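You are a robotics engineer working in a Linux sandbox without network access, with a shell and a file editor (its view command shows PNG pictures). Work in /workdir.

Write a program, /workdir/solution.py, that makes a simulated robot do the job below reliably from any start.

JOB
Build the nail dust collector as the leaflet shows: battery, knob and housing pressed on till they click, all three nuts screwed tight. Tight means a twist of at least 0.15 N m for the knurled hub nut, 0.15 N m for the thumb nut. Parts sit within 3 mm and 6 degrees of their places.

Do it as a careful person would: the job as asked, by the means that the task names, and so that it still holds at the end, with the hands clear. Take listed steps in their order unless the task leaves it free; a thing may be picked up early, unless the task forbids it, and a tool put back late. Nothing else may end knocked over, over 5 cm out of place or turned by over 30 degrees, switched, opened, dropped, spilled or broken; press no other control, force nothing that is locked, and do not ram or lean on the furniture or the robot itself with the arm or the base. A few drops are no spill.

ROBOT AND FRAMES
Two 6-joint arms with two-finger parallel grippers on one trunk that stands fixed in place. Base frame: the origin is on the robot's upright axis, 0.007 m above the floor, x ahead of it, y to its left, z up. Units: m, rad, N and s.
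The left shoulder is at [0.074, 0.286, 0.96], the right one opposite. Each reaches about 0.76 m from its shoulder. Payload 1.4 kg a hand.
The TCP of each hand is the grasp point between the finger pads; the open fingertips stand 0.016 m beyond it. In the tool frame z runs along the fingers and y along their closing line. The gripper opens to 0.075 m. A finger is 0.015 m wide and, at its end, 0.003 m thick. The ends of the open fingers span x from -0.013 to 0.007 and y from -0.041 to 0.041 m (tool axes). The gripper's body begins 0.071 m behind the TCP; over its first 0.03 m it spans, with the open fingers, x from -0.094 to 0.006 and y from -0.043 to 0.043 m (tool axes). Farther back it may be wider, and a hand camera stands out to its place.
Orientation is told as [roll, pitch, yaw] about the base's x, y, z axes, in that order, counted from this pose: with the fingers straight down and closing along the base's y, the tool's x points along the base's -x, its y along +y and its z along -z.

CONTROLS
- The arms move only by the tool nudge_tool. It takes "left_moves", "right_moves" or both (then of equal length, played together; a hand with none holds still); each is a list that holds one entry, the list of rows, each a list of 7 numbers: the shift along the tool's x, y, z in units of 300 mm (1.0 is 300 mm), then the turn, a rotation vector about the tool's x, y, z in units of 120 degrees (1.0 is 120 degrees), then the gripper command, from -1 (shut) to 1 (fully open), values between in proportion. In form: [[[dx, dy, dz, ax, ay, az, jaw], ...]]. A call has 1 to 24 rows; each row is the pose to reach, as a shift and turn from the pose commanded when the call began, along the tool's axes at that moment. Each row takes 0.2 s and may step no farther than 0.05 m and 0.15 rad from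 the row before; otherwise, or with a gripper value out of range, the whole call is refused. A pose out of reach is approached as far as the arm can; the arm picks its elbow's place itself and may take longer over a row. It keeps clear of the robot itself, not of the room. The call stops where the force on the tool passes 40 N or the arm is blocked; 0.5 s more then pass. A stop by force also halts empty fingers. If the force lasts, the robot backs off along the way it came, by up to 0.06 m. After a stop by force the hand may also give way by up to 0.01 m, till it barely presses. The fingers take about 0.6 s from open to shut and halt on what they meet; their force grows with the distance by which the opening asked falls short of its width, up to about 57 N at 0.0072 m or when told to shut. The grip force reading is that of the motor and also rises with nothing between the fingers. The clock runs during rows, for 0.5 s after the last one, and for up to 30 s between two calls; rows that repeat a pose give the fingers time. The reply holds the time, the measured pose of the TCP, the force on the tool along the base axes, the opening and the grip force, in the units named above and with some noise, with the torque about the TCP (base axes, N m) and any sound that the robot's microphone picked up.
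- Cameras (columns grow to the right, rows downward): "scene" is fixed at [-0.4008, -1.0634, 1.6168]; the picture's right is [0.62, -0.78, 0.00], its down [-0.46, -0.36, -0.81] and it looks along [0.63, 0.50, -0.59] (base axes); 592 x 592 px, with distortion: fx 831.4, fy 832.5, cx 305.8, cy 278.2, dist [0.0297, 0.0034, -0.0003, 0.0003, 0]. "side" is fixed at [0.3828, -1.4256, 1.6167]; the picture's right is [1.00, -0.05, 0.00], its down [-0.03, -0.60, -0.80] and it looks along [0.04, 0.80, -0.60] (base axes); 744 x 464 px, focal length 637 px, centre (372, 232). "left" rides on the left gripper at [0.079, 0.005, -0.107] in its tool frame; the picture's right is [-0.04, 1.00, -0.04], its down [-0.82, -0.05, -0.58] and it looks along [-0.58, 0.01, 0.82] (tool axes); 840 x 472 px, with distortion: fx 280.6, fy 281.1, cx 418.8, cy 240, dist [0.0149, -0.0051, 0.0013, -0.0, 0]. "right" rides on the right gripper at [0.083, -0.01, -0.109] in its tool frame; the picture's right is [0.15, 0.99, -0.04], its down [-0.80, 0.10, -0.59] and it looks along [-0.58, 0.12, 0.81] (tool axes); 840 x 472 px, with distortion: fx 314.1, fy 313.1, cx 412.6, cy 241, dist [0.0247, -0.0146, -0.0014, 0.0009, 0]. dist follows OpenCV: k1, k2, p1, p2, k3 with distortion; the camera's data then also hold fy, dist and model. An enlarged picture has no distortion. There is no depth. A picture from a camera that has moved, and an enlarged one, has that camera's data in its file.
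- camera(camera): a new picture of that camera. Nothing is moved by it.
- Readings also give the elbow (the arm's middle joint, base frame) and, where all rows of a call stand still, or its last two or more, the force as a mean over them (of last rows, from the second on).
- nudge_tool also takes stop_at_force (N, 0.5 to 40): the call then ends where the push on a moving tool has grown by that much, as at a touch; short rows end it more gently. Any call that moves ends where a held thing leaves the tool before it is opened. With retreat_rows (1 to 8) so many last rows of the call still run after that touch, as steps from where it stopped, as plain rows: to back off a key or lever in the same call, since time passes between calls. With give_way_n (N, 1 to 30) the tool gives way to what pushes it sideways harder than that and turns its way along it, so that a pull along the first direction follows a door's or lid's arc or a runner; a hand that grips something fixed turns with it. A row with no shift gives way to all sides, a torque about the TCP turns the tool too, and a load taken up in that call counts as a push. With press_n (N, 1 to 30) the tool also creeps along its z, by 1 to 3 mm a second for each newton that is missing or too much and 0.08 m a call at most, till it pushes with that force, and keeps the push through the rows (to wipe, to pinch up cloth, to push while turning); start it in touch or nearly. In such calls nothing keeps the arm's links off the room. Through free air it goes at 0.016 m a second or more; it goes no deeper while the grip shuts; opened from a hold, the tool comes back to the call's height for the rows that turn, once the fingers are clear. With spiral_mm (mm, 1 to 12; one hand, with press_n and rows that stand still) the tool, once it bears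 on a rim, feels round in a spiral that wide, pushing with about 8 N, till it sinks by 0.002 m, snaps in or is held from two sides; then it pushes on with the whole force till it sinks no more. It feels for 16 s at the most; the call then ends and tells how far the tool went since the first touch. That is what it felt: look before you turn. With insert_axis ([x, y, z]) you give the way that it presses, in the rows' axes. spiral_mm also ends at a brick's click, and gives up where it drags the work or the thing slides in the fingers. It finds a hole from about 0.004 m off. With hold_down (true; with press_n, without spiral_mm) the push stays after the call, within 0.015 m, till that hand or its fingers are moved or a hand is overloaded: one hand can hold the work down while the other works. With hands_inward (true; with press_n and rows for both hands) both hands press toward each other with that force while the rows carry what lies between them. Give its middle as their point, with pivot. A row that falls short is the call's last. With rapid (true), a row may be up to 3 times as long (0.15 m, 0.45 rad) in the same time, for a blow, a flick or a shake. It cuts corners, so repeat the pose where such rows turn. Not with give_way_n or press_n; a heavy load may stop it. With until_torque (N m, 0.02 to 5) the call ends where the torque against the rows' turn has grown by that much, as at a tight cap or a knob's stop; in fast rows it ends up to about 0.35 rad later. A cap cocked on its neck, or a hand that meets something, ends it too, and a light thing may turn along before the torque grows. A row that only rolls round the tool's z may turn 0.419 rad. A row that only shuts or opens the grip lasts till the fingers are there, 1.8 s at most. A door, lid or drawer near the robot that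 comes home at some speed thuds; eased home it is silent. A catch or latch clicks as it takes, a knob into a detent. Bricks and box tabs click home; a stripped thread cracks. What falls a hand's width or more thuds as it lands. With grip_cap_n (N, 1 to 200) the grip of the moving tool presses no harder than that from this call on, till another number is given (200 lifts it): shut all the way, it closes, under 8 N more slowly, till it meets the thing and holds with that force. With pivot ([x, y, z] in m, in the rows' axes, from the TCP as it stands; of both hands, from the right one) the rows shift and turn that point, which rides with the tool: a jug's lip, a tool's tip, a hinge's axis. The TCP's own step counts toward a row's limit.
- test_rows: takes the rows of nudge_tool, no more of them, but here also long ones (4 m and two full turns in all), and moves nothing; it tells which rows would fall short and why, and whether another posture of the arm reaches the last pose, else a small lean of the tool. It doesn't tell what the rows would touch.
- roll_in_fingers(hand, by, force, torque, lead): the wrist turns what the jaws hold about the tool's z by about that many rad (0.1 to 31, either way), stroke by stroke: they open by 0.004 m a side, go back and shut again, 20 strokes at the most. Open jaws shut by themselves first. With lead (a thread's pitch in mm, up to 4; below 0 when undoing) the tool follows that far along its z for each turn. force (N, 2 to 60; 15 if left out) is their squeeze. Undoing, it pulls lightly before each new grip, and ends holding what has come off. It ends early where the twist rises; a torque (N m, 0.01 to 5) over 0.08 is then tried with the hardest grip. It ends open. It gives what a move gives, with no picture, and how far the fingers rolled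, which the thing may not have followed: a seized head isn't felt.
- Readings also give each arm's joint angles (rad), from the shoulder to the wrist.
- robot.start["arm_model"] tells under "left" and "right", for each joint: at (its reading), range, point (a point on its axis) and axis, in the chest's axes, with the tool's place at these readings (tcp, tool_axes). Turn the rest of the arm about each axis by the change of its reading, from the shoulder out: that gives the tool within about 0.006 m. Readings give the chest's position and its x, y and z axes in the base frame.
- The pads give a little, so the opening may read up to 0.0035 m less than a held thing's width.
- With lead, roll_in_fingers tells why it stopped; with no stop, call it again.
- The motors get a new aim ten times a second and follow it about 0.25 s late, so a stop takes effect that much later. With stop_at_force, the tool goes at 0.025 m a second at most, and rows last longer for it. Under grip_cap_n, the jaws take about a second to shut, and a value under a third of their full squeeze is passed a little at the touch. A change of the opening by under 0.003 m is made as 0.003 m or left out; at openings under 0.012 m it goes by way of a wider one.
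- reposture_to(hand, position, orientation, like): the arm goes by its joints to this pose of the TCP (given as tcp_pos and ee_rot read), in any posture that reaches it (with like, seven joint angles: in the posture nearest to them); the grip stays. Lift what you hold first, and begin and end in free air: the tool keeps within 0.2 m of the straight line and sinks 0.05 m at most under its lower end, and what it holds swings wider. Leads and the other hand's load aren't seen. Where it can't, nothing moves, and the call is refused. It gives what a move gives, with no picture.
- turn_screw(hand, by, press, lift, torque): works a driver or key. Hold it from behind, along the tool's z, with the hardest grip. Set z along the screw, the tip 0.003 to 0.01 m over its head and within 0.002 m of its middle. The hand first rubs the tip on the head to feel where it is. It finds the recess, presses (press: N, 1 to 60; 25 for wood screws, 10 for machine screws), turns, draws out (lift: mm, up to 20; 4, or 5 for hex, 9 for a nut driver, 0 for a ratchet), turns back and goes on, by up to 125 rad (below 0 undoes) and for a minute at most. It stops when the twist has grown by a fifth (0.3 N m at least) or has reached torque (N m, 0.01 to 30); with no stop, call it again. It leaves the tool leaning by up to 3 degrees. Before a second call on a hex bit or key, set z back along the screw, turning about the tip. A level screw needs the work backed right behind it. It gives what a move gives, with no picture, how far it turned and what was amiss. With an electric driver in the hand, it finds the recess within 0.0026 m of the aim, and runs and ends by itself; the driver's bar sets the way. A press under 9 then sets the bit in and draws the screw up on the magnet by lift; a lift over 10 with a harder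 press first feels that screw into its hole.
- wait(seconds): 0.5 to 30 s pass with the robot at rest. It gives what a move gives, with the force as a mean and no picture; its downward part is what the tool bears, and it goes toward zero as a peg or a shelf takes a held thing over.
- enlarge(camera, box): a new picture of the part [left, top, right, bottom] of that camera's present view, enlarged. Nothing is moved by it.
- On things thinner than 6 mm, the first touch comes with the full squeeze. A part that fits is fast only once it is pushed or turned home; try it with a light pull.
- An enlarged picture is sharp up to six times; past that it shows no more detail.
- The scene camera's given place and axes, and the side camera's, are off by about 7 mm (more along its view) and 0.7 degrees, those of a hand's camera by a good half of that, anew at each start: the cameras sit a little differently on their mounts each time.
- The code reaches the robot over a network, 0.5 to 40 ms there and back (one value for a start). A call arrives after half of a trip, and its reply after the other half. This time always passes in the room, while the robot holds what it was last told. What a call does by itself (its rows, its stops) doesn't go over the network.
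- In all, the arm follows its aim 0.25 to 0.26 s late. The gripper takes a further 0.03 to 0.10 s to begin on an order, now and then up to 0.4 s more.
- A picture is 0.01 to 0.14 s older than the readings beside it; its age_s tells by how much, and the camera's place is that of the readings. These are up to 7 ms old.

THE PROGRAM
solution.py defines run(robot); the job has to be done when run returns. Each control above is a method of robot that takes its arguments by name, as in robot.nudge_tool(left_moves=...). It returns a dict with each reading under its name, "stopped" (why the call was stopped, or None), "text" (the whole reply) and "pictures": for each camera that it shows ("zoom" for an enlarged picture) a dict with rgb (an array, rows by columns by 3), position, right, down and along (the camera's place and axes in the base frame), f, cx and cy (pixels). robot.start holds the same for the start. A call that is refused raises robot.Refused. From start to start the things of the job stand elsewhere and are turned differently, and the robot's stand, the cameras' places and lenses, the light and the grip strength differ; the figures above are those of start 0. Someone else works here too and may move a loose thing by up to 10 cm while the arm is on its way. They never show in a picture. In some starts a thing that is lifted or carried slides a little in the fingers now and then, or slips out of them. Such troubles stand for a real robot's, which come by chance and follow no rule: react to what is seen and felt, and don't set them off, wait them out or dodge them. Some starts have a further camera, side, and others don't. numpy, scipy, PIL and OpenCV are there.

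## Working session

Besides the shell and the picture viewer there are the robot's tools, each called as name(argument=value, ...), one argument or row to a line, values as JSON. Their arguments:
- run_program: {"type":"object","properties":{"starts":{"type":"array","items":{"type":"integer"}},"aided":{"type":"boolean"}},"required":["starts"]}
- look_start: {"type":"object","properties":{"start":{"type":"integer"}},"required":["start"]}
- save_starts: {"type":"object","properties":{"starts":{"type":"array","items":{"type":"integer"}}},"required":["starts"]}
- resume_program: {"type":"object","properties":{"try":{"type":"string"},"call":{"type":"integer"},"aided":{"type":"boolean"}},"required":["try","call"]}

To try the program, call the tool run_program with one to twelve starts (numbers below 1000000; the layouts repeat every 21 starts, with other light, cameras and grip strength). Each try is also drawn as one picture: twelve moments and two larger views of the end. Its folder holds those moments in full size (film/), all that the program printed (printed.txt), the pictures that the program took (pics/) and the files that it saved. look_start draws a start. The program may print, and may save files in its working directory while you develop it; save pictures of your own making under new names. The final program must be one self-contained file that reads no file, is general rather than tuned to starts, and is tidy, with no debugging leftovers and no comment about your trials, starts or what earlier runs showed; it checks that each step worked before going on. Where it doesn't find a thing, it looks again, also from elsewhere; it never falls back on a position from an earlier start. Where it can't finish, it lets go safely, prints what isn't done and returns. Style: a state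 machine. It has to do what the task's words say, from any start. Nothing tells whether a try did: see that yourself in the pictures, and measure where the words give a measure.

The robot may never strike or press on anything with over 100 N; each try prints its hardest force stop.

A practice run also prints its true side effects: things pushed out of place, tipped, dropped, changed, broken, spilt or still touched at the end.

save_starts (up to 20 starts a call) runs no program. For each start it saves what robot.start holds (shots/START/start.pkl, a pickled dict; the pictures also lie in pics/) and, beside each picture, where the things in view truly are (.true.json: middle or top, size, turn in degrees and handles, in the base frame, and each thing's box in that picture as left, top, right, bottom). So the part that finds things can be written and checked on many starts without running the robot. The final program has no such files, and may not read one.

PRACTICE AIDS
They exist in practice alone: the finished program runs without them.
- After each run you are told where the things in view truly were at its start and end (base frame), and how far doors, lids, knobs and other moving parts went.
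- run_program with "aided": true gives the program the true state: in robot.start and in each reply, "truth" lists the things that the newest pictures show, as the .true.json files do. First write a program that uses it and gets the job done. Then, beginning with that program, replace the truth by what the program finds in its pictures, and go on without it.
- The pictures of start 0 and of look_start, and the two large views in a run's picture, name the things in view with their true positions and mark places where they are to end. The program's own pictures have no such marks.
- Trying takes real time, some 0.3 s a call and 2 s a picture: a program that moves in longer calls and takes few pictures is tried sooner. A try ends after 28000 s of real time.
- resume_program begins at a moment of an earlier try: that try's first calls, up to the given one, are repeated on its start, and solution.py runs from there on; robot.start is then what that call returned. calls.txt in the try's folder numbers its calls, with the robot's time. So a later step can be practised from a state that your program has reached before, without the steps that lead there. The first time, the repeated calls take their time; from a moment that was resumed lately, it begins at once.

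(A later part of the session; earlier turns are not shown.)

```bash
cd /workdir && cat src/80_job.py
```

```text
# ---------------------------------------------------------------- the job as a state machine

State = enum.Enum("State", "SURVEY RECOUNT SEARCH CHOOSE UNCOVER APPROACH GRASP CARRY RAKE SET_DOWN INSERT PRESS "
                           "RELEASE CHECK SCREW RECOVER GIVE_UP FINISH END")


class Job:
    """Each state is the method of that name. It gives the next state, or raises a Setback."""
    MOST_SETBACKS, MOST_MOVES = 9, 24

    def __init__(self, robot):
        self.world = world = World(robot)
        self.scout, self.planner = Scout(world), Planner(world)
        self.hands = Hands(world, self.scout, self.planner)
        self.seats = leaflet_steps(*(world.all(kind)[0] for kind in (CHASSIS, MOTOR, IMPELLER, HUB_NUT, HOUSING, GRILLE)))
        self.arm, self.errand, self.move, self.troubled = world.right, None, NO_MOVE, None
        self.berth, self.berthed, self.fumbles, self.picked, self.to_put_aside = None, False, 0, NO_MOVE, []
        self.setbacks, self.moves = collections.Counter(), collections.Counter()

    def run(self):
        state = State.SURVEY
        while state is not State.END:
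            try:
                state = getattr(self, state.name.lower())()
            except Exception as trouble:
                print(f"{state.name}: {trouble}")
                self.setbacks[self.seat] += 1
                self.troubled = state
                if state in (State.GIVE_UP, State.FINISH):
                    state = State(state.value + 1)
                else:
                    state = State.RECOVER if self.setbacks[self.seat] < self.MOST_SETBACKS else State.GIVE_UP
        undone = [f"{seat.kind.name} {seat.fixing or 'put in place'}" for seat in self.seats if not seat.done]
        print("Not done: " + "; ".join(undone) + "." if undone else "The dust collector is built.")

    @property
    def seat(self):
        return next((seat for seat in self.seats if not seat.done), None)

    @property
    def missing(self):
        return [thing for thing in self.world.things if not thing.known and thing.kind is not LEAFLET]

    def look_about(self):
        for stances in LOOKOUTS:
            if self.missing:
                self.hands.spread_out(stances)
                self.scout.scan()

    def take_back(self, seats):
        """Has the parts of these steps taken off again and put aside."""
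        self.to_put_aside = [seat.thing for seat in seats]
        for seat in seats:
            seat.thing.attach(self.world.table)
            seat.vacate()
        self.world.chassis.loosen(spread((5, 5, 0), (0, 0, 2)))

    def survey(self):
        """Finds the parts and the boards."""
        world, hands = self.world, self.hands
        hands.spread_out(PARKED)
        for arm in world.arms:
            world.find_fingers(arm)
        self.scout.scan()
        if not world.chassis.known:
            self.look_about()
        if not world.chassis.known:
            raise Setback("the chassis was not found")
        hands.circle(self.planner.nearest_arm(world.chassis), world.chassis)
        self.look_about()
        hands.spread_out(PARKED)
        self.scout.map_table(self.scout.scan())
        for thing in [world.chassis, *world.loose()]:
            world.rest(thing)
        return State.CHOOSE

    def recount(self):
        """Sees whether the loose parts are still where they were. One that was moved may be what hinders a step."""
        world = self.world
        self.hands.spread_out(PARKED)
        for thing in world.loose():
            thing.known = thing is self.arm.load or any(world.look(camera, thing) for camera in world.cameras)
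        return State.SEARCH

    def search(self):
        """Finds again what was moved or dropped."""
        self.scout.scan()
        self.look_about()
        if self.missing:
            self.scout.mistaken.clear()
        return State.CHOOSE

    def choose(self):
        """Decides what is to be moved next."""
        world, planner, seat = self.world, self.planner, self.seat
        if seat is None:
            return State.FINISH
        if self.moves[seat] > self.MOST_MOVES:
            return State.GIVE_UP
        if not world.chassis.known:
            raise Setback("the chassis was not found")
        if seat.thing:
            return State.SCREW
        if not self.berthed and self.berth is None:
            self.berth = planner.berth()
            self.berthed = self.berth is None
        for planner.pick_gap in PICK_GAPS:
            for self.errand in self.errands():
                self.move = self.errand()
                if self.move:
                    self.moves[seat] += 1
                    return State.CARRY if self.move.arm.load else State.APPROACH
        return State.UNCOVER

    def uncover(self):
        """Takes back the last steps, if that frees a part that has fallen in under the fan.

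        Else the part may have been seen wrongly and is sought anew. If the trouble lasts, so is the leaflet."""
        planner, kind, self.to_put_aside = self.planner, self.seat.kind, []
        done = [seat for seat in reversed(self.seats) if seat.done]
        steps = list(itertools.takewhile(lambda seat: seat.kind in (IMPELLER, MOTOR), done))
        buried = [thing for thing in self.world.loose() if thing.kind is kind and kind.small]
        for count, thing in itertools.product(range(1, len(steps) + 1), buried):
            if planner.without([seat.thing for seat in steps[:count]], lambda: planner.relay(thing, None)):
                self.take_back(steps[:count])
                self.to_put_aside.append(thing)
                return State.CHOOSE
        for thing in self.world.things:
            if thing.kind is kind or thing.kind is LEAFLET and self.setbacks[self.seat] > 2:
                thing.known = bool(thing.seat) or thing is self.arm.load
        raise Setback(f"no {kind.name} is in sight and in reach")

    def errands(self):
        """Planners of the moves that would help now, the most urgent first."""
        world, planner, seat, held = self.world, self.planner, self.seat, self.arm.load

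        def bringing(thing):
            return lambda: planner.bring(thing, seat)

        def raking(thing):
            return lambda: planner.rake(thing)

        def aside(thing):
            own = next((other for other in self.seats
                        if other.kind is thing.kind and not other.done and other.host not in world.loose()), None)
            return lambda: own and planner.relay(thing, own) or planner.relay(thing, None)

        def berthing():
            return planner.direct(world.chassis, self.berth[None])

        def clearing(thing, errand, depth):
            for other in planner.hindrances(thing, errand):
                yield from clearing(other, aside(other), depth - 1) if depth else [aside(other)]

        def fetching(things, errand):
            planner.reserved = reserved
            yield from map(errand, things)
            for depth, thing in itertools.product((0, 1), things):
                planner.reserved = reserved
                yield from clearing(thing, errand(thing), depth)
            for thing in things:
                if planner.is_far(thing) and thing is not world.housing and world.housing in world.loose():
                    planner.reserved = reserved + planner.swath(thing)
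                    yield from map(aside, planner.in_the_way(HOUSING))
                    yield raking(thing)
                    yield from clearing(world.housing, raking(thing), 0)
                    if len(world.housing.stops) < 2:
                        yield aside(world.housing)

        # What lies far off or close behind the chassis is fetched before the fan and the housing bar the way to it.
        tall = seat.kind in (MOTOR, HOUSING)
        outliers = [thing for thing in world.loose()
                    if tall and thing.kind is not HOUSING and (planner.is_far(thing) or thing.raked and not thing.stops)]
        reserved = [other.body() for other in self.seats if other.kind is HOUSING and not other.done]
        if held is world.chassis:
            yield berthing
        elif held:
            due = held.kind is seat.kind and self.berthed and self.fumbles < 2 and not (self.to_put_aside or outliers)
            yield bringing(held) if due else aside(held)
        if held:
            yield lambda: self.picked
        if self.to_put_aside:
            yield aside(self.to_put_aside[0])
            return
        if not self.berthed:
            planner.reserved = [world.chassis.body(self.berth)]
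            yield from [aside(thing) for thing in planner.in_the_way(CHASSIS)] or [berthing]
            self.berthed = True
        yield from fetching(outliers if self.moves[seat] < self.MOST_MOVES - 8 else [], aside)
        planner.reserved = [seat.body()]
        blockers = planner.in_the_way(seat.kind, reserved * tall)
        planner.reserved = reserved
        yield from (aside(thing) for thing in blockers if len(thing.stops) < 3 + self.setbacks[seat])
        yield from fetching(sorted((thing for thing in world.loose() if thing.kind is seat.kind),
                                   key=lambda thing: norm(thing.middle - seat.pose()[:3, 3])), bringing)

    def replan(self):
        self.move = self.errand()
        if not self.move:
            raise Setback("no way to go on with this part")

    def approach(self):
        """Comes down over the part in stages, and plans the grip anew from each closer look."""
        thing, seat = self.move.thing, self.seat
        for stage in range(5):
            self.arm, hover = self.move.arm, self.hands.hover(self.move, 0.02 if stage else 0.06)
            miss = gap(hover, self.arm.T)
            if stage > 1 and norm(miss[:2]) < 5 * MM and norm(miss[3:]) < 4 * DEG:
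                return State.GRASP
            self.hands.make_way(self.arm)
            self.hands.travel(self.arm, hover, min(FULL_OPENING, self.move.width + self.planner.pick_gap))
            if stage < 4:
                self.hands.inspect(self.arm, thing, afresh=stage == 0)
                unpressed = seat.fixing == RAM or seat.fixing == CLICK and not self.arm.clicked
                if thing.kind is seat.kind and seat.holds(thing) and not (unpressed or self.to_put_aside):
                    return State.CHECK
                self.replan()
        return State.GRASP

    def grasp(self):
        """Takes the part. A grip that fails is avoided the next time."""
        self.fumbles, self.picked = 0, self.move._replace(goal=raised(self.move.source, 3 * MM), seat=None, catch=None)
        self.arm.clicked = False
        self.planner.failed_grips.append(self.move.hand)
        self.hands.grasp(self.move)
        self.planner.failed_grips.clear()
        self.replan()
        return State.CARRY

    def carry(self):
        """Brings the part over its goal."""
        seat = self.move.seat
        self.hands.carry(self.arm, raised(self.move.goal, seat.mouth + 0.018 if seat else 0.018))
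        return State.INSERT if seat else State.RAKE if self.move.catch else State.SET_DOWN

    def rake(self):
        """Draws a far part into reach with the held one."""
        self.hands.watch(self.arm, self.arm.load)
        self.hands.check_turn(self.arm.load, self.move.goal)
        self.hands.drag(self.arm, self.move.goal, *self.move.catch)
        return State.CHOOSE

    def set_down(self):
        """Puts the part on the table, and sees how it has come to lie."""
        thing = self.arm.load
        self.hands.watch(self.arm, thing)
        self.hands.check_turn(thing, self.move.goal)
        self.hands.touch_down(self.arm, self.move.goal)
        self.hands.let_go(self.arm, self.world.table)
        thing.stops.append(thing.middle)
        self.berthed |= thing is self.world.chassis
        self.to_put_aside = [other for other in self.to_put_aside if other is not thing]
        self.hands.inspect(self.arm, thing, afresh=lean(thing.T) > 8 * DEG)
        self.world.rest(thing)
        return State.CHOOSE

    def insert(self):
        """Lines the part up with its seat and slides it in."""
        self.hands.lower(self.arm, self.seat)
        return State.PRESS if self.seat.fixing in (CLICK, RAM) else State.RELEASE

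    def press(self):
        """Pushes till a click is heard."""
        seat = self.seat
        self.hands.press(self.arm, seat)
        if seat.fixing == CLICK:
            return State.RELEASE
        seat.host.seat.take(seat.host, home=True)
        seat.done = True
        return State.CHOOSE

    def release(self):
        """Lets go of a part in its seat, and sees where it has come to rest."""
        seat, thing = self.seat, self.arm.load
        self.hands.let_go(self.arm, seat.host)
        if seat.fixing == CLICK:
            thing.put(seat.host, seat.nearest(thing.T), spread(0.4, 0.5))
        else:
            above = 0.0 if thing.kind is DAMPER else max(0.0, seat.misfit(thing)[1])
            thing.put(seat.host, seat.nearest(thing.T, above), spread((0.7, 0.7, 4), 2))
        self.hands.watch(self.arm, thing, seat.landmarks)
        return State.CHECK

    def check(self):
        """Ticks a step off if the part was seen in its place. A housing that has clicked needs no further push."""
        seat, thing = self.seat, self.move.thing
        if not seat.holds(thing):
            raise Setback(f"the {thing.name} does not sit in its place")
        seat.done = seat.fixing != THREAD
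        seat.take(thing, home=self.arm.clicked if thing.kind is HOUSING else seat.done)
        if thing.kind is HOUSING and self.arm.clicked:
            self.seat.done = True
        return State.CHOOSE

    def screw(self):
        """Turns the nut stroke by stroke, till it is down and a new grip finds it tight.

        A nut that draws its part down may slacken its fellow, which is therefore tried once more."""
        seat, nut = self.seat, self.seat.thing
        self.arm, holds = self.planner.stroke(seat)
        self.hands.make_way(self.arm)
        self.hands.travel(self.arm, seat.pose(seat.mouth + 0.015) @ holds[0], nut.kind.grips[0][1] + 0.012)
        turns, stops = 0.0, 0
        while turns < 16 and stops < 6:
            angle, stopped, tight = self.hands.turn(self.arm, seat, holds)
            turns, stops = turns + angle / (2 * math.pi), (stops + 1) * stopped
            if tight and stops > 1 and angle < 40 * DEG and seat.misfit(nut)[1] < 3.5 * MM:
                for fellow in self.seats:
                    if fellow.kind is seat.kind and fellow.done and not fellow.retried:
                        fellow.done, fellow.retried = False, True
                seat.done = True
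                self.arm.rise(0.03)
                return State.CHOOSE
        raise Setback(f"the {nut.name} does not come tight")

    def recover(self):
        """Ends any push, lets go of a part that is no longer held well, and gets the hand clear.

        A housing that twice fails to click is taken off and seated anew."""
        arm, thing, seat = self.arm, self.arm.load, self.seat
        caught = thing and seat.has_caught(thing)
        reply = self.world.robot.wait(seconds=1.0)
        for each in self.world.arms:
            each.read(reply)
        arm.relax()
        if thing:
            self.fumbles += 1
            unfit = self.troubled is State.GRASP or self.troubled is State.SET_DOWN and (self.fumbles > 2 or not thing.known)
            thing.known = arm.grips
            if arm.grips and self.move.seat is seat and (arm.clicked or caught):
                return State.PRESS if seat.fixing == RAM else State.RELEASE
            if self.troubled is State.PRESS and seat.fixing == RAM and self.fumbles > 1:
                self.take_back([seat.host.seat])
            if arm.grips and unfit:
                self.hands.feel_down(arm)
            if unfit or not arm.grips:
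                thing.attach(self.world.table)
                arm.load, thing.known, thing.dropped = None, False, True
        if not arm.load:
            arm.jaws(max(arm.opening, arm.width + RELEASE_GAP))
        height = min(arm.T[2, 3] + (0.035 if arm.load else 0.07), self.world.table.T[2, 3] + 0.2)
        arm.move(arm.aims_for([lifted(arm, arm.true_q, height)]), pace=0.008)
        arm.aim = arm.reading
        if not self.world.boards:
            return State.SURVEY
        return State.RECOUNT if self.setbacks[seat] % 3 == 2 else State.SEARCH if self.missing else State.CHOOSE

    def give_up(self):
        """Puts back what is still held."""
        if self.arm.load and self.arm.grips:
            self.move = self.picked
            self.arm.rise(0.03)
            self.carry()
            self.hands.touch_down(self.arm, self.move.goal)
            self.hands.let_go(self.arm, self.world.table)
        return State.FINISH

    def finish(self):
        """Takes the hands away."""
        if not (self.arm.load and self.arm.grips):
            self.arm.load = None
            self.arm.jaws(self.arm.width + RELEASE_GAP)
        self.hands.spread_out(PARKED)
        return State.END


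def run(robot):
    Job(robot).run()
```

```bash
cd /workdir && sed -n 335,354p src/60_plan.py; diff -r src_v8 src | grep -c '^[<>]'; diff src_v8/10_arm.py src/10_arm.py; diff src_v8/55_world.py src/55_world.py; diff src_v8/45_motion.py src/45_motion.py
```

```text
            if sweep:
                place = place + (sweep[-2] - sweep[0])[:3, 3]
                corners = apply(sweep[-1], world.housing.shape.corners[::3])
                costs += 40 * np.any([covers(corner, 0.012) for corner in corners], 0)
            if distance_from(arm, place) > 0.63:
                barring = covers(place - 0.135 * unit((place - arm.base) * (1, 1, 0)), 0.05)
                costs[1:] += 8 * barring[1:]
                costs[0] += 40 * (barring[0] and not self.without(world.loose(), lambda: self.relay(thing, None)))
        return poses[costs.argmin()] if costs.argmin() else None

    def in_the_way(self, but, later=()):
        """The loose things that lie where room is reserved, or could not be taken once the later bodies are there."""
        def hemmed_in(thing):
            goals = raised(turned(thing.T, 1 if thing.toppled else thing.kind.turns), 0.01)
            return not any(self.cheapest(arm, thing, goals, 0.0, Move(8.0), None, later) for arm in self.world.arms)

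        gaps = [(min(separation(thing.body(), ghost, 0.15) for ghost in self.reserved), thing)
                for thing in self.world.loose() if thing.kind is not but]
        return [thing for room, thing in gaps if room < 0.01 or (room < 0.15 and later and hemmed_in(thing))]

155
151c151
<         least = max(rival + 0.08 + 0.015 * fit.surprise, 0.37 if shaded else thing.kind.least_score)
---
>         least = max(rival + 0.08 + 0.015 * fit.surprise, 0.37 + 0.004 * fit.surprise, thing.kind.least_score * (not shaded))
93c93,95
<         """Commands these poses one after the other, by pace (m) a row. Tells why it was stopped, if it was."""
---
>         """Commands these poses one after the other, by pace (m) a row. Tells why it was stopped, if it was.
> 
>         After a stop, or a last row that falls short, the robot counts the next rows from where the tool has got to."""
95,97c97,100
<         aims = dense([self.aim] + [self.within_reach(aim) for aim in aims], pace)
<         for first in range(0, len(aims), 18):
<             steps = [inv(self.aim) @ aim for aim in aims[first:first + 18]]
---
>         aims = [self.within_reach(aim) for aim in aims]
>         while aims:
>             aims = dense([self.aim] + aims, pace)
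>             now, aims = aims[:18], aims[18:]
99c102
<                     for S in steps]
---
>                     for S in inv(self.aim) @ now]
102c105,106
<             self.aim = self.reading if reply["stopped"] else aims[first + len(steps) - 1]
---
>             short = "out of reach" in reply["text"] and np.any(np.abs(gap(now[-1], self.reading)) > spread(7, 3))
>             self.aim = self.reading if reply["stopped"] or short else now[-1]
```

run_program(
  starts=[420,421,422,423,424,425,426,427,428,429,430,431],
)

```text
start 420: the program ran to its end; ended at 1484 s after 1154 calls; force stops 0; side effects: none; picture: runs/046_start420/film.png
truly, at the start (base frame, m): collector chassis middle [0.565, -0.288, 0.754], turned -107.0 degrees; fan damper middle [0.756, -0.055, 0.739], turned -82.0 degrees; fan damper middle [0.556, 0.006, 0.746], turned -6.0 degrees; fan damper middle [0.554, 0.148, 0.739], turned -147.0 degrees; fan damper middle [0.421, -0.034, 0.739], turned -46.0 degrees; fan motor middle [0.448, -0.166, 0.76], turned 7.0 degrees; impeller middle [0.632, -0.132, 0.749], turned 14.0 degrees; pleated filter middle [0.545, -0.539, 0.753], turned 84.0 degrees; top grille middle [0.481, -0.704, 0.749], turned 137.0 degrees; battery pack middle [0.378, -0.294, 0.75], turned 25.0 degrees; speed knob middle [0.327, -0.73, 0.741], turned 180.0 degrees; knurled hub nut middle [0.431, -0.337, 0.739], turned -26.0 degrees; fan housing middle [0.661, 0.008, 0.784], turned 86.0 degrees; thumb nut middle [0.334, -0.645, 0.747], turned -168.0 degrees; thumb nut middle [0.35, -0.396, 0.739], turned 42.0 degrees; fan board middle [0.592, -0.03, 0.737], turned -106.0 degrees
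truly, at the end (base frame, m): collector chassis middle [0.485, -0.288, 0.754], turned -98.0 degrees; fan damper middle [0.521, -0.305, 0.75], turned -99.0 degrees; fan damper middle [0.532, -0.228, 0.75], turned -4.0 degrees; fan damper middle [0.445, -0.294, 0.75], turned -123.0 degrees; fan damper middle [0.456, -0.217, 0.75], turned -60.0 degrees; fan motor middle [0.489, -0.261, 0.778], turned -9.0 degrees; impeller middle [0.489, -0.261, 0.781], turned 34.0 degrees; pleated filter middle [0.488, -0.261, 0.818], turned 82.0 degrees; top grille middle [0.489, -0.261, 0.825], turned 82.0 degrees; battery pack middle [0.5, -0.357, 0.773], turned 81.0 degrees; speed knob middle [0.441, -0.348, 0.774], turned 145.0 degrees; knurled hub nut middle [0.489, -0.261, 0.796], turned 174.0 degrees; fan housing middle [0.489, -0.261, 0.788], turned 82.0 degrees; thumb nut middle [0.556, -0.271, 0.826], turned 68.0 degrees; thumb nut middle [0.421, -0.252, 0.826], turned -105.0 degrees
APPROACH: the damper is not where it was expected
The dust collector is built.

start 421: the program ran to its end; ended at 1410 s after 1140 calls; force stops 0; side effects: none; picture: runs/046_start421/film.png
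truly, at the start (base frame, m): collector chassis middle [0.595, -0.165, 0.769], turned -85.0 degrees; fan damper middle [0.39, 0.033, 0.762], turned 138.0 degrees; fan damper middle [0.34, 0.22, 0.754], turned -130.0 degrees; fan damper middle [0.469, 0.363, 0.754], turned 167.0 degrees; fan damper middle [0.405, 0.273, 0.754], turned -132.0 degrees; fan motor middle [0.452, -0.219, 0.771], turned -13.0 degrees; impeller middle [0.483, 0.04, 0.765], turned 70.0 degrees; pleated filter middle [0.671, -0.353, 0.769], turned 91.0 degrees; top grille middle [0.677, -0.501, 0.765], turned 12.0 degrees; battery pack middle [0.415, -0.33, 0.77], turned -173.0 degrees; speed knob middle [0.424, -0.111, 0.756], turned -150.0 degrees; knurled hub nut middle [0.504, -0.584, 0.762], turned -157.0 degrees; fan housing middle [0.567, 0.185, 0.8], turned -80.0 degrees; thumb nut middle [0.593, -0.627, 0.755], turned 60.0 degrees; thumb nut middle [0.459, -0.5, 0.763], turned -103.0 degrees; fan board middle [0.534, 0.112, 0.752], turned -84.0 degrees
truly, at the end (base frame, m): collector chassis middle [0.499, -0.178, 0.769], turned -92.0 degrees; fan damper middle [0.463, -0.112, 0.765], turned 121.0 degrees; fan damper middle [0.539, -0.114, 0.765], turned -161.0 degrees; fan damper middle [0.537, -0.191, 0.765], turned 98.0 degrees; fan damper middle [0.46, -0.189, 0.765], turned -118.0 degrees; fan motor middle [0.5, -0.151, 0.793], turned -2.0 degrees; impeller middle [0.5, -0.151, 0.796], turned 58.0 degrees; pleated filter middle [0.5, -0.152, 0.833], turned 89.0 degrees; top grille middle [0.5, -0.152, 0.839], turned 88.0 degrees; battery pack middle [0.522, -0.244, 0.788], turned -92.0 degrees; speed knob middle [0.463, -0.242, 0.789], turned -150.0 degrees; knurled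 hub nut middle [0.5, -0.151, 0.81], turned 134.0 degrees; fan housing middle [0.5, -0.151, 0.803], turned -91.0 degrees; thumb nut middle [0.568, -0.153, 0.841], turned -76.0 degrees; thumb nut middle [0.432, -0.15, 0.841], turned 145.0 degrees; fan board middle [0.534, 0.112, 0.752], turned -84.0 degrees
The dust collector is built.

start 422: the program ran to its end; ended at 1285 s after 1016 calls; force stops 0; side effects: none; picture: runs/046_start422/film.png
truly, at the start (base frame, m): collector chassis middle [0.498, -0.21, 0.764], turned -99.0 degrees; fan damper middle [0.379, -0.095, 0.749], turned 70.0 degrees; fan damper middle [0.344, -0.218, 0.749], turned 175.0 degrees; fan damper middle [0.356, 0.141, 0.749], turned 153.0 degrees; fan damper middle [0.346, -0.034, 0.756], turned 99.0 degrees; fan motor middle [0.42, 0.026, 0.774], turned -180.0 degrees; impeller middle [0.584, -0.042, 0.76], turned 90.0 degrees; pleated filter middle [0.484, -0.396, 0.764], turned 74.0 degrees; top grille middle [0.469, -0.619, 0.76], turned -144.0 degrees; battery pack middle [0.238, -0.509, 0.764], turned 169.0 degrees; speed knob middle [0.312, -0.254, 0.751], turned 59.0 degrees; knurled hub nut middle [0.291, -0.417, 0.757], turned -159.0 degrees; fan housing middle [0.588, 0.147, 0.794], turned -100.0 degrees; thumb nut middle [0.385, -0.235, 0.749], turned 51.0 degrees; thumb nut middle [0.312, -0.655, 0.749], turned -85.0 degrees; filter board middle [0.418, -0.472, 0.747], turned -101.0 degrees
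truly, at the end (base frame, m): collector chassis middle [0.5, -0.21, 0.764], turned -100.0 degrees; fan damper middle [0.473, -0.139, 0.76], turned 74.0 degrees; fan damper middle [0.548, -0.153, 0.76], turned 178.0 degrees; fan damper middle [0.535, -0.228, 0.76], turned -92.0 degrees; fan damper middle [0.46, -0.214, 0.76], turned 55.0 degrees; fan motor middle [0.504, -0.184, 0.787], turned 170.0 degrees; impeller middle [0.504, -0.184, 0.791], turned 78.0 degrees; pleated filter middle [0.504, -0.184, 0.827], turned 80.0 degrees; top grille middle [0.505, -0.184, 0.834], turned 80.0 degrees; battery pack middle [0.512, -0.278, 0.781], turned -100.0 degrees; speed knob middle [0.455, -0.267, 0.783], turned 78.0 degrees; knurled hub nut middle [0.504, -0.184, 0.805], turned -99.0 degrees; fan housing middle [0.504, -0.183, 0.798], turned -100.0 degrees; thumb nut middle [0.438, -0.171, 0.835], turned 165.0 degrees; thumb nut middle [0.571, -0.195, 0.835], turned -54.0 degrees; filter board middle [0.418, -0.472, 0.747], turned -101.0 degrees
The dust collector is built.

start 423: the program ran to its end; ended at 1420 s after 1086 calls; force stops 0; side effects: none; picture: runs/046_start423/film.png
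truly, at the start (base frame, m): collector chassis middle [0.487, -0.101, 0.761], turned -106.0 degrees; fan damper middle [0.406, 0.32, 0.754], turned 113.0 degrees; fan damper middle [0.646, 0.112, 0.746], turned 78.0 degrees; fan damper middle [0.426, 0.407, 0.745], turned -28.0 degrees; fan damper middle [0.365, 0.334, 0.754], turned -177.0 degrees; fan motor middle [0.379, 0.145, 0.771], turned 79.0 degrees; impeller middle [0.502, 0.082, 0.757], turned -161.0 degrees; pleated filter middle [0.326, -0.073, 0.752], turned -102.0 degrees; top grille middle [0.461, -0.5, 0.757], turned -65.0 degrees; battery pack middle [0.214, -0.383, 0.763], turned 168.0 degrees; speed knob middle [0.338, -0.35, 0.756], turned 81.0 degrees; knurled hub nut middle [0.387, -0.29, 0.754], turned -177.0 degrees; fan housing middle [0.579, 0.219, 0.791], turned 32.0 degrees; thumb nut middle [0.281, -0.55, 0.746], turned -38.0 degrees; thumb nut middle [0.373, -0.238, 0.755], turned -83.0 degrees; fan board middle [0.491, 0.177, 0.744], turned -100.0 degrees
truly, at the end (base frame, m): collector chassis middle [0.481, -0.097, 0.761], turned -117.0 degrees; fan damper middle [0.476, -0.022, 0.757], turned 72.0 degrees; fan damper middle [0.51, -0.124, 0.757], turned 71.0 degrees; fan damper middle [0.442, -0.09, 0.757], turned -81.0 degrees; fan damper middle [0.544, -0.056, 0.757], turned -175.0 degrees; fan motor middle [0.493, -0.073, 0.784], turned -28.0 degrees; impeller middle [0.494, -0.073, 0.787], turned 166.0 degrees; pleated filter middle [0.494, -0.073, 0.824], turned -117.0 degrees; top grille middle [0.493, -0.073, 0.83], turned -117.0 degrees; battery pack middle [0.474, -0.165, 0.778], turned -117.0 degrees; speed knob middle [0.422, -0.139, 0.78], turned 114.0 degrees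; knurled hub nut middle [0.493, -0.073, 0.802], turned 170.0 degrees; fan housing middle [0.493, -0.073, 0.794], turned -117.0 degrees; thumb nut middle [0.553, -0.104, 0.832], turned 16.0 degrees; thumb nut middle [0.433, -0.042, 0.832], turned -16.0 degrees; filter board middle [0.384, -0.36, 0.744], turned -102.0 degrees
The dust collector is built.

start 424: the program ran to its end; ended at 1276 s after 985 calls; force stops 0; side effects: none; picture: runs/046_start424/film.png
truly, at the start (base frame, m): collector chassis middle [0.467, -0.175, 0.754], turned -81.0 degrees; fan damper middle [0.348, -0.048, 0.748], turned -39.0 degrees; fan damper middle [0.272, 0.083, 0.748], turned -9.0 degrees; fan damper middle [0.321, 0.247, 0.739], turned 123.0 degrees; fan damper middle [0.28, -0.001, 0.748], turned 99.0 degrees; fan motor middle [0.305, -0.166, 0.756], turned -120.0 degrees; impeller middle [0.502, 0.009, 0.751], turned 10.0 degrees; pleated filter middle [0.524, -0.373, 0.754], turned 6.0 degrees; top grille middle [0.567, -0.52, 0.751], turned -70.0 degrees; battery pack middle [0.439, -0.394, 0.758], turned -72.0 degrees; speed knob middle [0.294, -0.464, 0.741], turned -3.0 degrees; knurled hub nut middle [0.363, -0.294, 0.74], turned 122.0 degrees; fan housing middle [0.508, 0.148, 0.784], turned 25.0 degrees; thumb nut middle [0.397, -0.666, 0.74], turned 132.0 degrees; thumb nut middle [0.528, -0.653, 0.74], turned 153.0 degrees; fan board middle [0.408, 0.078, 0.738], turned -82.0 degrees
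truly, at the end (base frame, m): collector chassis middle [0.468, -0.172, 0.754], turned -83.0 degrees; fan damper middle [0.424, -0.114, 0.75], turned -38.0 degrees; fan damper middle [0.432, -0.188, 0.75], turned 50.0 degrees; fan damper middle [0.506, -0.179, 0.75], turned 45.0 degrees; fan damper middle [0.498, -0.105, 0.75], turned 98.0 degrees; fan motor middle [0.465, -0.147, 0.777], turned -84.0 degrees; impeller middle [0.466, -0.147, 0.78], turned -11.0 degrees; pleated filter middle [0.465, -0.147, 0.816], turned 97.0 degrees; top grille middle [0.465, -0.148, 0.822], turned -83.0 degrees; battery pack middle [0.499, -0.232, 0.771], turned -84.0 degrees; speed knob middle [0.442, -0.239, 0.773], turned 34.0 degrees; knurled hub nut middle [0.465, -0.147, 0.794], turned -40.0 degrees; fan housing middle [0.465, -0.147, 0.787], turned -83.0 degrees; thumb nut middle [0.4, -0.154, 0.823], turned -58.0 degrees; thumb nut middle [0.53, -0.139, 0.823], turned 36.0 degrees; fan board middle [0.408, 0.078, 0.738], turned -82.0 degrees
The dust collector is built.

start 425: the program ran to its end; ended at 1395 s after 1172 calls; force stops 0; side effects: none; picture: runs/046_start425/film.png
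truly, at the start (base frame, m): collector chassis middle [0.502, -0.073, 0.767], turned -97.0 degrees; fan damper middle [0.324, 0.218, 0.752], turned 134.0 degrees; fan damper middle [0.537, 0.378, 0.752], turned 109.0 degrees; fan damper middle [0.377, 0.271, 0.76], turned 11.0 degrees; fan damper middle [0.401, -0.021, 0.752], turned 4.0 degrees; fan motor middle [0.39, 0.077, 0.777], turned -138.0 degrees; impeller middle [0.594, 0.112, 0.764], turned -43.0 degrees; pleated filter middle [0.564, -0.301, 0.767], turned 149.0 degrees; top grille middle [0.557, -0.461, 0.764], turned 44.0 degrees; battery pack middle [0.347, -0.451, 0.771], turned -127.0 degrees; speed knob middle [0.338, -0.391, 0.763], turned -123.0 degrees; knurled hub nut middle [0.625, -0.071, 0.752], turned -79.0 degrees; fan housing middle [0.536, 0.255, 0.798], turned -172.0 degrees; thumb nut middle [0.282, -0.526, 0.753], turned 160.0 degrees; thumb nut middle [0.423, -0.55, 0.753], turned -107.0 degrees; fan board middle [0.5, 0.204, 0.751], turned -96.0 degrees
truly, at the end (base frame, m): collector chassis middle [0.496, -0.066, 0.767], turned -99.0 degrees; fan damper middle [0.543, -0.007, 0.763], turned 120.0 degrees; fan damper middle [0.532, -0.083, 0.763], turned 138.0 degrees; fan damper middle [0.456, -0.072, 0.763], turned 16.0 degrees; fan damper middle [0.467, 0.004, 0.763], turned 23.0 degrees; fan motor middle [0.5, -0.039, 0.791], turned -99.0 degrees; impeller middle [0.5, -0.039, 0.794], turned -113.0 degrees; pleated filter middle [0.5, -0.039, 0.831], turned -98.0 degrees; top grille middle [0.499, -0.038, 0.837], turned 82.0 degrees; battery pack middle [0.511, -0.134, 0.786], turned -99.0 degrees; speed knob middle [0.452, -0.125, 0.787], turned -127.0 degrees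; knurled hub nut middle [0.5, -0.039, 0.809], turned -146.0 degrees; fan housing middle [0.5, -0.039, 0.801], turned 82.0 degrees; thumb nut middle [0.433, -0.03, 0.839], turned 134.0 degrees; thumb nut middle [0.567, -0.048, 0.839], turned 158.0 degrees; filter board middle [0.467, -0.345, 0.751], turned -108.0 degrees
CARRY: the right arm was stopped: stopped in row 5 (right hand): the held thing left the tool; the commanded pose is now the measured one
The dust collector is built.

start 426: the program ran to its end; ended at 1373 s after 1161 calls; force stops 0; side effects: none; picture: runs/046_start426/film.png
truly, at the start (base frame, m): collector chassis middle [0.532, -0.125, 0.77], turned -98.0 degrees; fan damper middle [0.38, 0.163, 0.755], turned 85.0 degrees; fan damper middle [0.384, -0.053, 0.755], turned -6.0 degrees; fan damper middle [0.374, 0.051, 0.755], turned -103.0 degrees; fan damper middle [0.521, 0.157, 0.762], turned 175.0 degrees; fan motor middle [0.525, 0.05, 0.779], turned -22.0 degrees; impeller middle [0.639, 0.056, 0.766], turned -129.0 degrees; pleated filter middle [0.59, -0.342, 0.769], turned 145.0 degrees; top grille middle [0.534, -0.486, 0.766], turned 111.0 degrees; battery pack middle [0.373, -0.342, 0.773], turned 171.0 degrees; speed knob middle [0.401, -0.121, 0.757], turned -21.0 degrees; knurled hub nut middle [0.405, -0.585, 0.755], turned 179.0 degrees; fan housing middle [0.684, 0.187, 0.799], turned -161.0 degrees; thumb nut middle [0.455, -0.37, 0.763], turned -72.0 degrees; thumb nut middle [0.428, -0.204, 0.756], turned -178.0 degrees; filter board middle [0.512, -0.393, 0.753], turned -94.0 degrees
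truly, at the end (base frame, m): collector chassis middle [0.533, -0.124, 0.77], turned -99.0 degrees; fan damper middle [0.568, -0.141, 0.766], turned -47.0 degrees; fan damper middle [0.579, -0.067, 0.766], turned 0.0 degrees; fan damper middle [0.505, -0.056, 0.766], turned -107.0 degrees; fan damper middle [0.494, -0.129, 0.766], turned 152.0 degrees; fan motor middle [0.537, -0.098, 0.793], turned -9.0 degrees; impeller middle [0.536, -0.098, 0.796], turned -178.0 degrees; pleated filter middle [0.537, -0.098, 0.832], turned -99.0 degrees; top grille middle [0.536, -0.099, 0.838], turned 81.0 degrees; battery pack middle [0.547, -0.19, 0.787], turned 81.0 degrees; speed knob middle [0.49, -0.181, 0.789], turned -15.0 degrees; knurled hub nut middle [0.537, -0.098, 0.81], turned -176.0 degrees; fan housing middle [0.537, -0.098, 0.803], turned 81.0 degrees; thumb nut middle [0.602, -0.108, 0.84], turned -144.0 degrees; thumb nut middle [0.471, -0.088, 0.84], turned 123.0 degrees; filter board middle [0.512, -0.393, 0.753], turned -94.0 degrees
INSERT: the damper is not where it was expected
INSERT: the damper is not where it was expected
The dust collector is built.

start 427: the program ran to its end; ended at 1578 s after 1245 calls; force stops 0; side effects: none; picture: runs/046_start427/film.png
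truly, at the start (base frame, m): collector chassis middle [0.562, -0.171, 0.757], turned -90.0 degrees; fan damper middle [0.355, -0.058, 0.742], turned -118.0 degrees; fan damper middle [0.357, 0.195, 0.742], turned 32.0 degrees; fan damper middle [0.379, 0.244, 0.75], turned -15.0 degrees; fan damper middle [0.351, -0.154, 0.742], turned -34.0 degrees; fan motor middle [0.457, 0.031, 0.767], turned 51.0 degrees; impeller middle [0.592, 0.026, 0.753], turned -120.0 degrees; pleated filter middle [0.601, -0.382, 0.757], turned 78.0 degrees; top grille middle [0.562, -0.567, 0.753], turned 81.0 degrees; battery pack middle [0.411, -0.061, 0.757], turned -112.0 degrees; speed knob middle [0.393, -0.245, 0.744], turned 106.0 degrees; knurled hub nut middle [0.449, -0.168, 0.742], turned 60.0 degrees; fan housing middle [0.555, 0.186, 0.787], turned -29.0 degrees; thumb nut middle [0.408, -0.453, 0.751], turned 34.0 degrees; thumb nut middle [0.526, -0.352, 0.751], turned 8.0 degrees; fan board middle [0.518, 0.117, 0.741], turned -91.0 degrees
truly, at the end (base frame, m): collector chassis middle [0.497, -0.177, 0.757], turned -93.0 degrees; fan damper middle [0.537, -0.116, 0.753], turned -140.0 degrees; fan damper middle [0.459, -0.187, 0.753], turned 48.0 degrees; fan damper middle [0.533, -0.191, 0.753], turned -119.0 degrees; fan damper middle [0.463, -0.113, 0.753], turned -4.0 degrees; fan motor middle [0.498, -0.152, 0.78], turned -3.0 degrees; impeller middle [0.498, -0.152, 0.783], turned -140.0 degrees; pleated filter middle [0.498, -0.151, 0.819], turned 87.0 degrees; top grille middle [0.498, -0.152, 0.825], turned 87.0 degrees; battery pack middle [0.518, -0.242, 0.774], turned 88.0 degrees; speed knob middle [0.461, -0.239, 0.776], turned 103.0 degrees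; knurled hub nut middle [0.498, -0.152, 0.797], turned -30.0 degrees; fan housing middle [0.498, -0.152, 0.79], turned -93.0 degrees; thumb nut middle [0.564, -0.155, 0.826], turned -86.0 degrees; thumb nut middle [0.433, -0.148, 0.826], turned -49.0 degrees; filter board middle [0.517, -0.468, 0.741], turned -96.0 degrees
SET_DOWN: the battery is not where it was expected
APPROACH: the knob is not where it was expected
The dust collector is built.

start 428: the program ran to its end; ended at 1366 s after 1028 calls; force stops 0; side effects: none; picture: runs/046_start428/film.png
truly, at the start (base frame, m): collector chassis middle [0.458, -0.297, 0.767], turned -100.0 degrees; fan damper middle [0.322, 0.093, 0.75], turned 139.0 degrees; fan damper middle [0.61, -0.04, 0.758], turned 45.0 degrees; fan damper middle [0.353, 0.03, 0.758], turned 175.0 degrees; fan damper middle [0.392, 0.068, 0.758], turned 107.0 degrees; fan motor middle [0.442, 0.207, 0.774], turned -111.0 degrees; impeller middle [0.5, -0.092, 0.762], turned -126.0 degrees; pleated filter middle [0.475, -0.52, 0.766], turned -17.0 degrees; top grille middle [0.455, -0.674, 0.762], turned 168.0 degrees; battery pack middle [0.274, -0.438, 0.77], turned 77.0 degrees; speed knob middle [0.344, -0.271, 0.753], turned 100.0 degrees; knurled hub nut middle [0.225, -0.571, 0.759], turned -25.0 degrees; fan housing middle [0.558, 0.064, 0.799], turned 77.0 degrees; thumb nut middle [0.339, -0.333, 0.751], turned -51.0 degrees; thumb nut middle [0.214, -0.644, 0.759], turned 88.0 degrees; fan board middle [0.488, 0.003, 0.749], turned -103.0 degrees
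truly, at the end (base frame, m): collector chassis middle [0.458, -0.296, 0.767], turned -100.0 degrees; fan damper middle [0.497, -0.316, 0.762], turned 107.0 degrees; fan damper middle [0.431, -0.221, 0.762], turned 15.0 degrees; fan damper middle [0.511, -0.235, 0.762], turned 141.0 degrees; fan damper middle [0.416, -0.302, 0.762], turned 27.0 degrees; fan motor middle [0.463, -0.268, 0.792], turned -101.0 degrees; impeller middle [0.464, -0.268, 0.795], turned -132.0 degrees; pleated filter middle [0.464, -0.268, 0.834], turned -101.0 degrees; top grille middle [0.464, -0.269, 0.841], turned -101.0 degrees; battery pack middle [0.472, -0.369, 0.785], turned 80.0 degrees; speed knob middle [0.41, -0.358, 0.787], turned 94.0 degrees; knurled hub nut middle [0.463, -0.268, 0.811], turned -114.0 degrees; fan housing middle [0.463, -0.268, 0.803], turned 79.0 degrees; thumb nut middle [0.393, -0.255, 0.843], turned -53.0 degrees; thumb nut middle [0.534, -0.282, 0.843], turned 38.0 degrees; filter board middle [0.366, -0.564, 0.749], turned -108.0 degrees
The dust collector is built.

start 429: the program ran to its end; ended at 1646 s after 1254 calls; force stops 0; side effects: none; picture: runs/046_start429/film.png
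truly, at the start (base frame, m): collector chassis middle [0.535, -0.074, 0.76], turned -88.0 degrees; fan damper middle [0.479, 0.384, 0.744], turned 44.0 degrees; fan damper middle [0.56, 0.353, 0.744], turned -161.0 degrees; fan damper middle [0.381, 0.165, 0.744], turned 59.0 degrees; fan damper middle [0.653, -0.023, 0.744], turned -109.0 degrees; fan motor middle [0.486, 0.13, 0.769], turned -21.0 degrees; impeller middle [0.642, 0.08, 0.756], turned -135.0 degrees; pleated filter middle [0.553, -0.337, 0.76], turned 95.0 degrees; top grille middle [0.525, -0.481, 0.756], turned -112.0 degrees; battery pack middle [0.432, -0.236, 0.755], turned -10.0 degrees; speed knob middle [0.438, 0.018, 0.747], turned 24.0 degrees; knurled hub nut middle [0.371, -0.264, 0.745], turned 51.0 degrees; fan housing middle [0.617, 0.244, 0.789], turned -165.0 degrees; thumb nut middle [0.437, -0.172, 0.745], turned 39.0 degrees; thumb nut middle [0.378, -0.344, 0.754], turned -86.0 degrees; filter board middle [0.489, -0.406, 0.743], turned -87.0 degrees
truly, at the end (base frame, m): collector chassis middle [0.543, -0.08, 0.76], turned -84.0 degrees; fan damper middle [0.581, -0.086, 0.756], turned 16.0 degrees; fan damper middle [0.507, -0.094, 0.756], turned 5.0 degrees; fan damper middle [0.499, -0.021, 0.756], turned 29.0 degrees; fan damper middle [0.573, -0.012, 0.756], turned -76.0 degrees; fan motor middle [0.54, -0.053, 0.783], turned -84.0 degrees; impeller middle [0.54, -0.053, 0.786], turned -160.0 degrees; pleated filter middle [0.541, -0.054, 0.821], turned 96.0 degrees; top grille middle [0.54, -0.054, 0.828], turned -83.0 degrees; battery pack middle [0.574, -0.14, 0.777], turned 97.0 degrees; speed knob middle [0.517, -0.146, 0.779], turned 60.0 degrees; knurled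 hub nut middle [0.54, -0.053, 0.8], turned -38.0 degrees; fan housing middle [0.54, -0.054, 0.793], turned 96.0 degrees; thumb nut middle [0.606, -0.047, 0.829], turned 165.0 degrees; thumb nut middle [0.475, -0.061, 0.829], turned 80.0 degrees; filter board middle [0.489, -0.406, 0.743], turned -87.0 degrees
GRASP: the battery has slipped out of the fingers
RECOVER: the right arm was stopped: stopped in row 1 (right hand): the held thing left the tool; the commanded pose is now the measured one
CARRY: the left arm was stopped: stopped in row 4 (left hand): the held thing left the tool; the commanded pose is now the measured one
INSERT: the housing has turned between the fingers
The dust collector is built.

start 430: the program ran to its end; ended at 1609 s after 1208 calls; force stops 0; side effects: none; picture: runs/046_start430/film.png
truly, at the start (base frame, m): collector chassis middle [0.561, -0.099, 0.769], turned -79.0 degrees; fan damper middle [0.35, 0.127, 0.761], turned 117.0 degrees; fan damper middle [0.317, 0.209, 0.761], turned 166.0 degrees; fan damper middle [0.393, 0.234, 0.761], turned -152.0 degrees; fan damper middle [0.453, 0.054, 0.761], turned -109.0 degrees; fan motor middle [0.431, -0.123, 0.77], turned 92.0 degrees; impeller middle [0.497, 0.108, 0.764], turned -131.0 degrees; pleated filter middle [0.572, -0.3, 0.768], turned 41.0 degrees; top grille middle [0.681, -0.494, 0.763], turned -7.0 degrees; battery pack middle [0.429, -0.287, 0.772], turned 20.0 degrees; speed knob middle [0.734, -0.324, 0.756], turned 129.0 degrees; knurled hub nut middle [0.451, -0.603, 0.754], turned -62.0 degrees; fan housing middle [0.506, 0.247, 0.798], turned 88.0 degrees; thumb nut middle [0.544, -0.516, 0.759], turned -85.0 degrees; thumb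 nut middle [0.491, -0.462, 0.762], turned -76.0 degrees; fan board middle [0.464, 0.163, 0.752], turned -75.0 degrees
truly, at the end (base frame, m): collector chassis middle [0.458, -0.124, 0.769], turned -80.0 degrees; fan damper middle [0.485, -0.053, 0.765], turned 26.0 degrees; fan damper middle [0.422, -0.141, 0.765], turned 152.0 degrees; fan damper middle [0.498, -0.128, 0.765], turned 111.0 degrees; fan damper middle [0.41, -0.067, 0.765], turned -151.0 degrees; fan motor middle [0.454, -0.097, 0.792], turned 99.0 degrees; impeller middle [0.454, -0.098, 0.795], turned 173.0 degrees; pleated filter middle [0.454, -0.098, 0.832], turned 99.0 degrees; top grille middle [0.454, -0.097, 0.838], turned 99.0 degrees; battery pack middle [0.493, -0.183, 0.787], turned 99.0 degrees; speed knob middle [0.435, -0.193, 0.788], turned 127.0 degrees; knurled hub nut middle [0.454, -0.097, 0.81], turned -117.0 degrees; fan housing middle [0.454, -0.097, 0.802], turned 99.0 degrees; thumb nut middle [0.387, -0.108, 0.84], turned -137.0 degrees; thumb nut middle [0.52, -0.086, 0.84], turned 131.0 degrees; fan board middle [0.464, 0.163, 0.752], turned -75.0 degrees
CARRY: the right arm was stopped: stopped in row 12 (right hand): the held thing left the tool; the commanded pose is now the measured one
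CARRY: the right arm was stopped: stopped in row 12 (right hand): the held thing left the tool; the commanded pose is now the measured one
The dust collector is built.

start 431: the program ran to its end; ended at 1465 s after 1102 calls; force stops 0; side effects: none; picture: runs/046_start431/film.png
truly, at the start (base frame, m): collector chassis middle [0.573, -0.085, 0.758], turned -83.0 degrees; fan damper middle [0.326, 0.274, 0.75], turned -91.0 degrees; fan damper middle [0.348, 0.212, 0.75], turned 20.0 degrees; fan damper middle [0.369, 0.07, 0.75], turned -178.0 degrees; fan damper middle [0.392, 0.309, 0.75], turned -44.0 degrees; fan motor middle [0.453, 0.075, 0.768], turned 72.0 degrees; impeller middle [0.572, 0.09, 0.753], turned -117.0 degrees; pleated filter middle [0.646, -0.285, 0.757], turned 112.0 degrees; top grille middle [0.717, -0.463, 0.753], turned -113.0 degrees; battery pack middle [0.434, -0.274, 0.761], turned -158.0 degrees; speed knob middle [0.543, -0.225, 0.752], turned 124.0 degrees; knurled hub nut middle [0.466, -0.472, 0.75], turned -4.0 degrees; fan housing middle [0.551, 0.25, 0.789], turned 30.0 degrees; thumb nut middle [0.615, -0.565, 0.743], turned -5.0 degrees; thumb nut middle [0.481, -0.328, 0.751], turned 49.0 degrees; fan board middle [0.485, 0.177, 0.74], turned -80.0 degrees
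truly, at the end (base frame, m): collector chassis middle [0.47, -0.092, 0.758], turned -85.0 degrees; fan damper middle [0.432, -0.108, 0.754], turned -107.0 degrees; fan damper middle [0.504, -0.022, 0.754], turned -7.0 degrees; fan damper middle [0.425, -0.029, 0.754], turned -166.0 degrees; fan damper middle [0.511, -0.101, 0.754], turned -80.0 degrees; fan motor middle [0.468, -0.065, 0.782], turned 4.0 degrees; impeller middle [0.468, -0.065, 0.786], turned -133.0 degrees; pleated filter middle [0.468, -0.065, 0.824], turned 96.0 degrees; top grille middle [0.469, -0.064, 0.831], turned -84.0 degrees; battery pack middle [0.502, -0.157, 0.776], turned -85.0 degrees; speed knob middle [0.441, -0.163, 0.778], turned 149.0 degrees; knurled hub nut middle [0.468, -0.065, 0.801], turned -103.0 degrees; fan housing middle [0.468, -0.065, 0.793], turned -84.0 degrees; thumb nut middle [0.398, -0.072, 0.832], turned -108.0 degrees; thumb nut middle [0.538, -0.058, 0.832], turned -88.0 degrees; fan board middle [0.485, 0.177, 0.74], turned -80.0 degrees
CARRY: the left arm was stopped: stopped in row 4 (left hand): the held thing left the tool; the commanded pose is now the measured one
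The dust collector is built.
```

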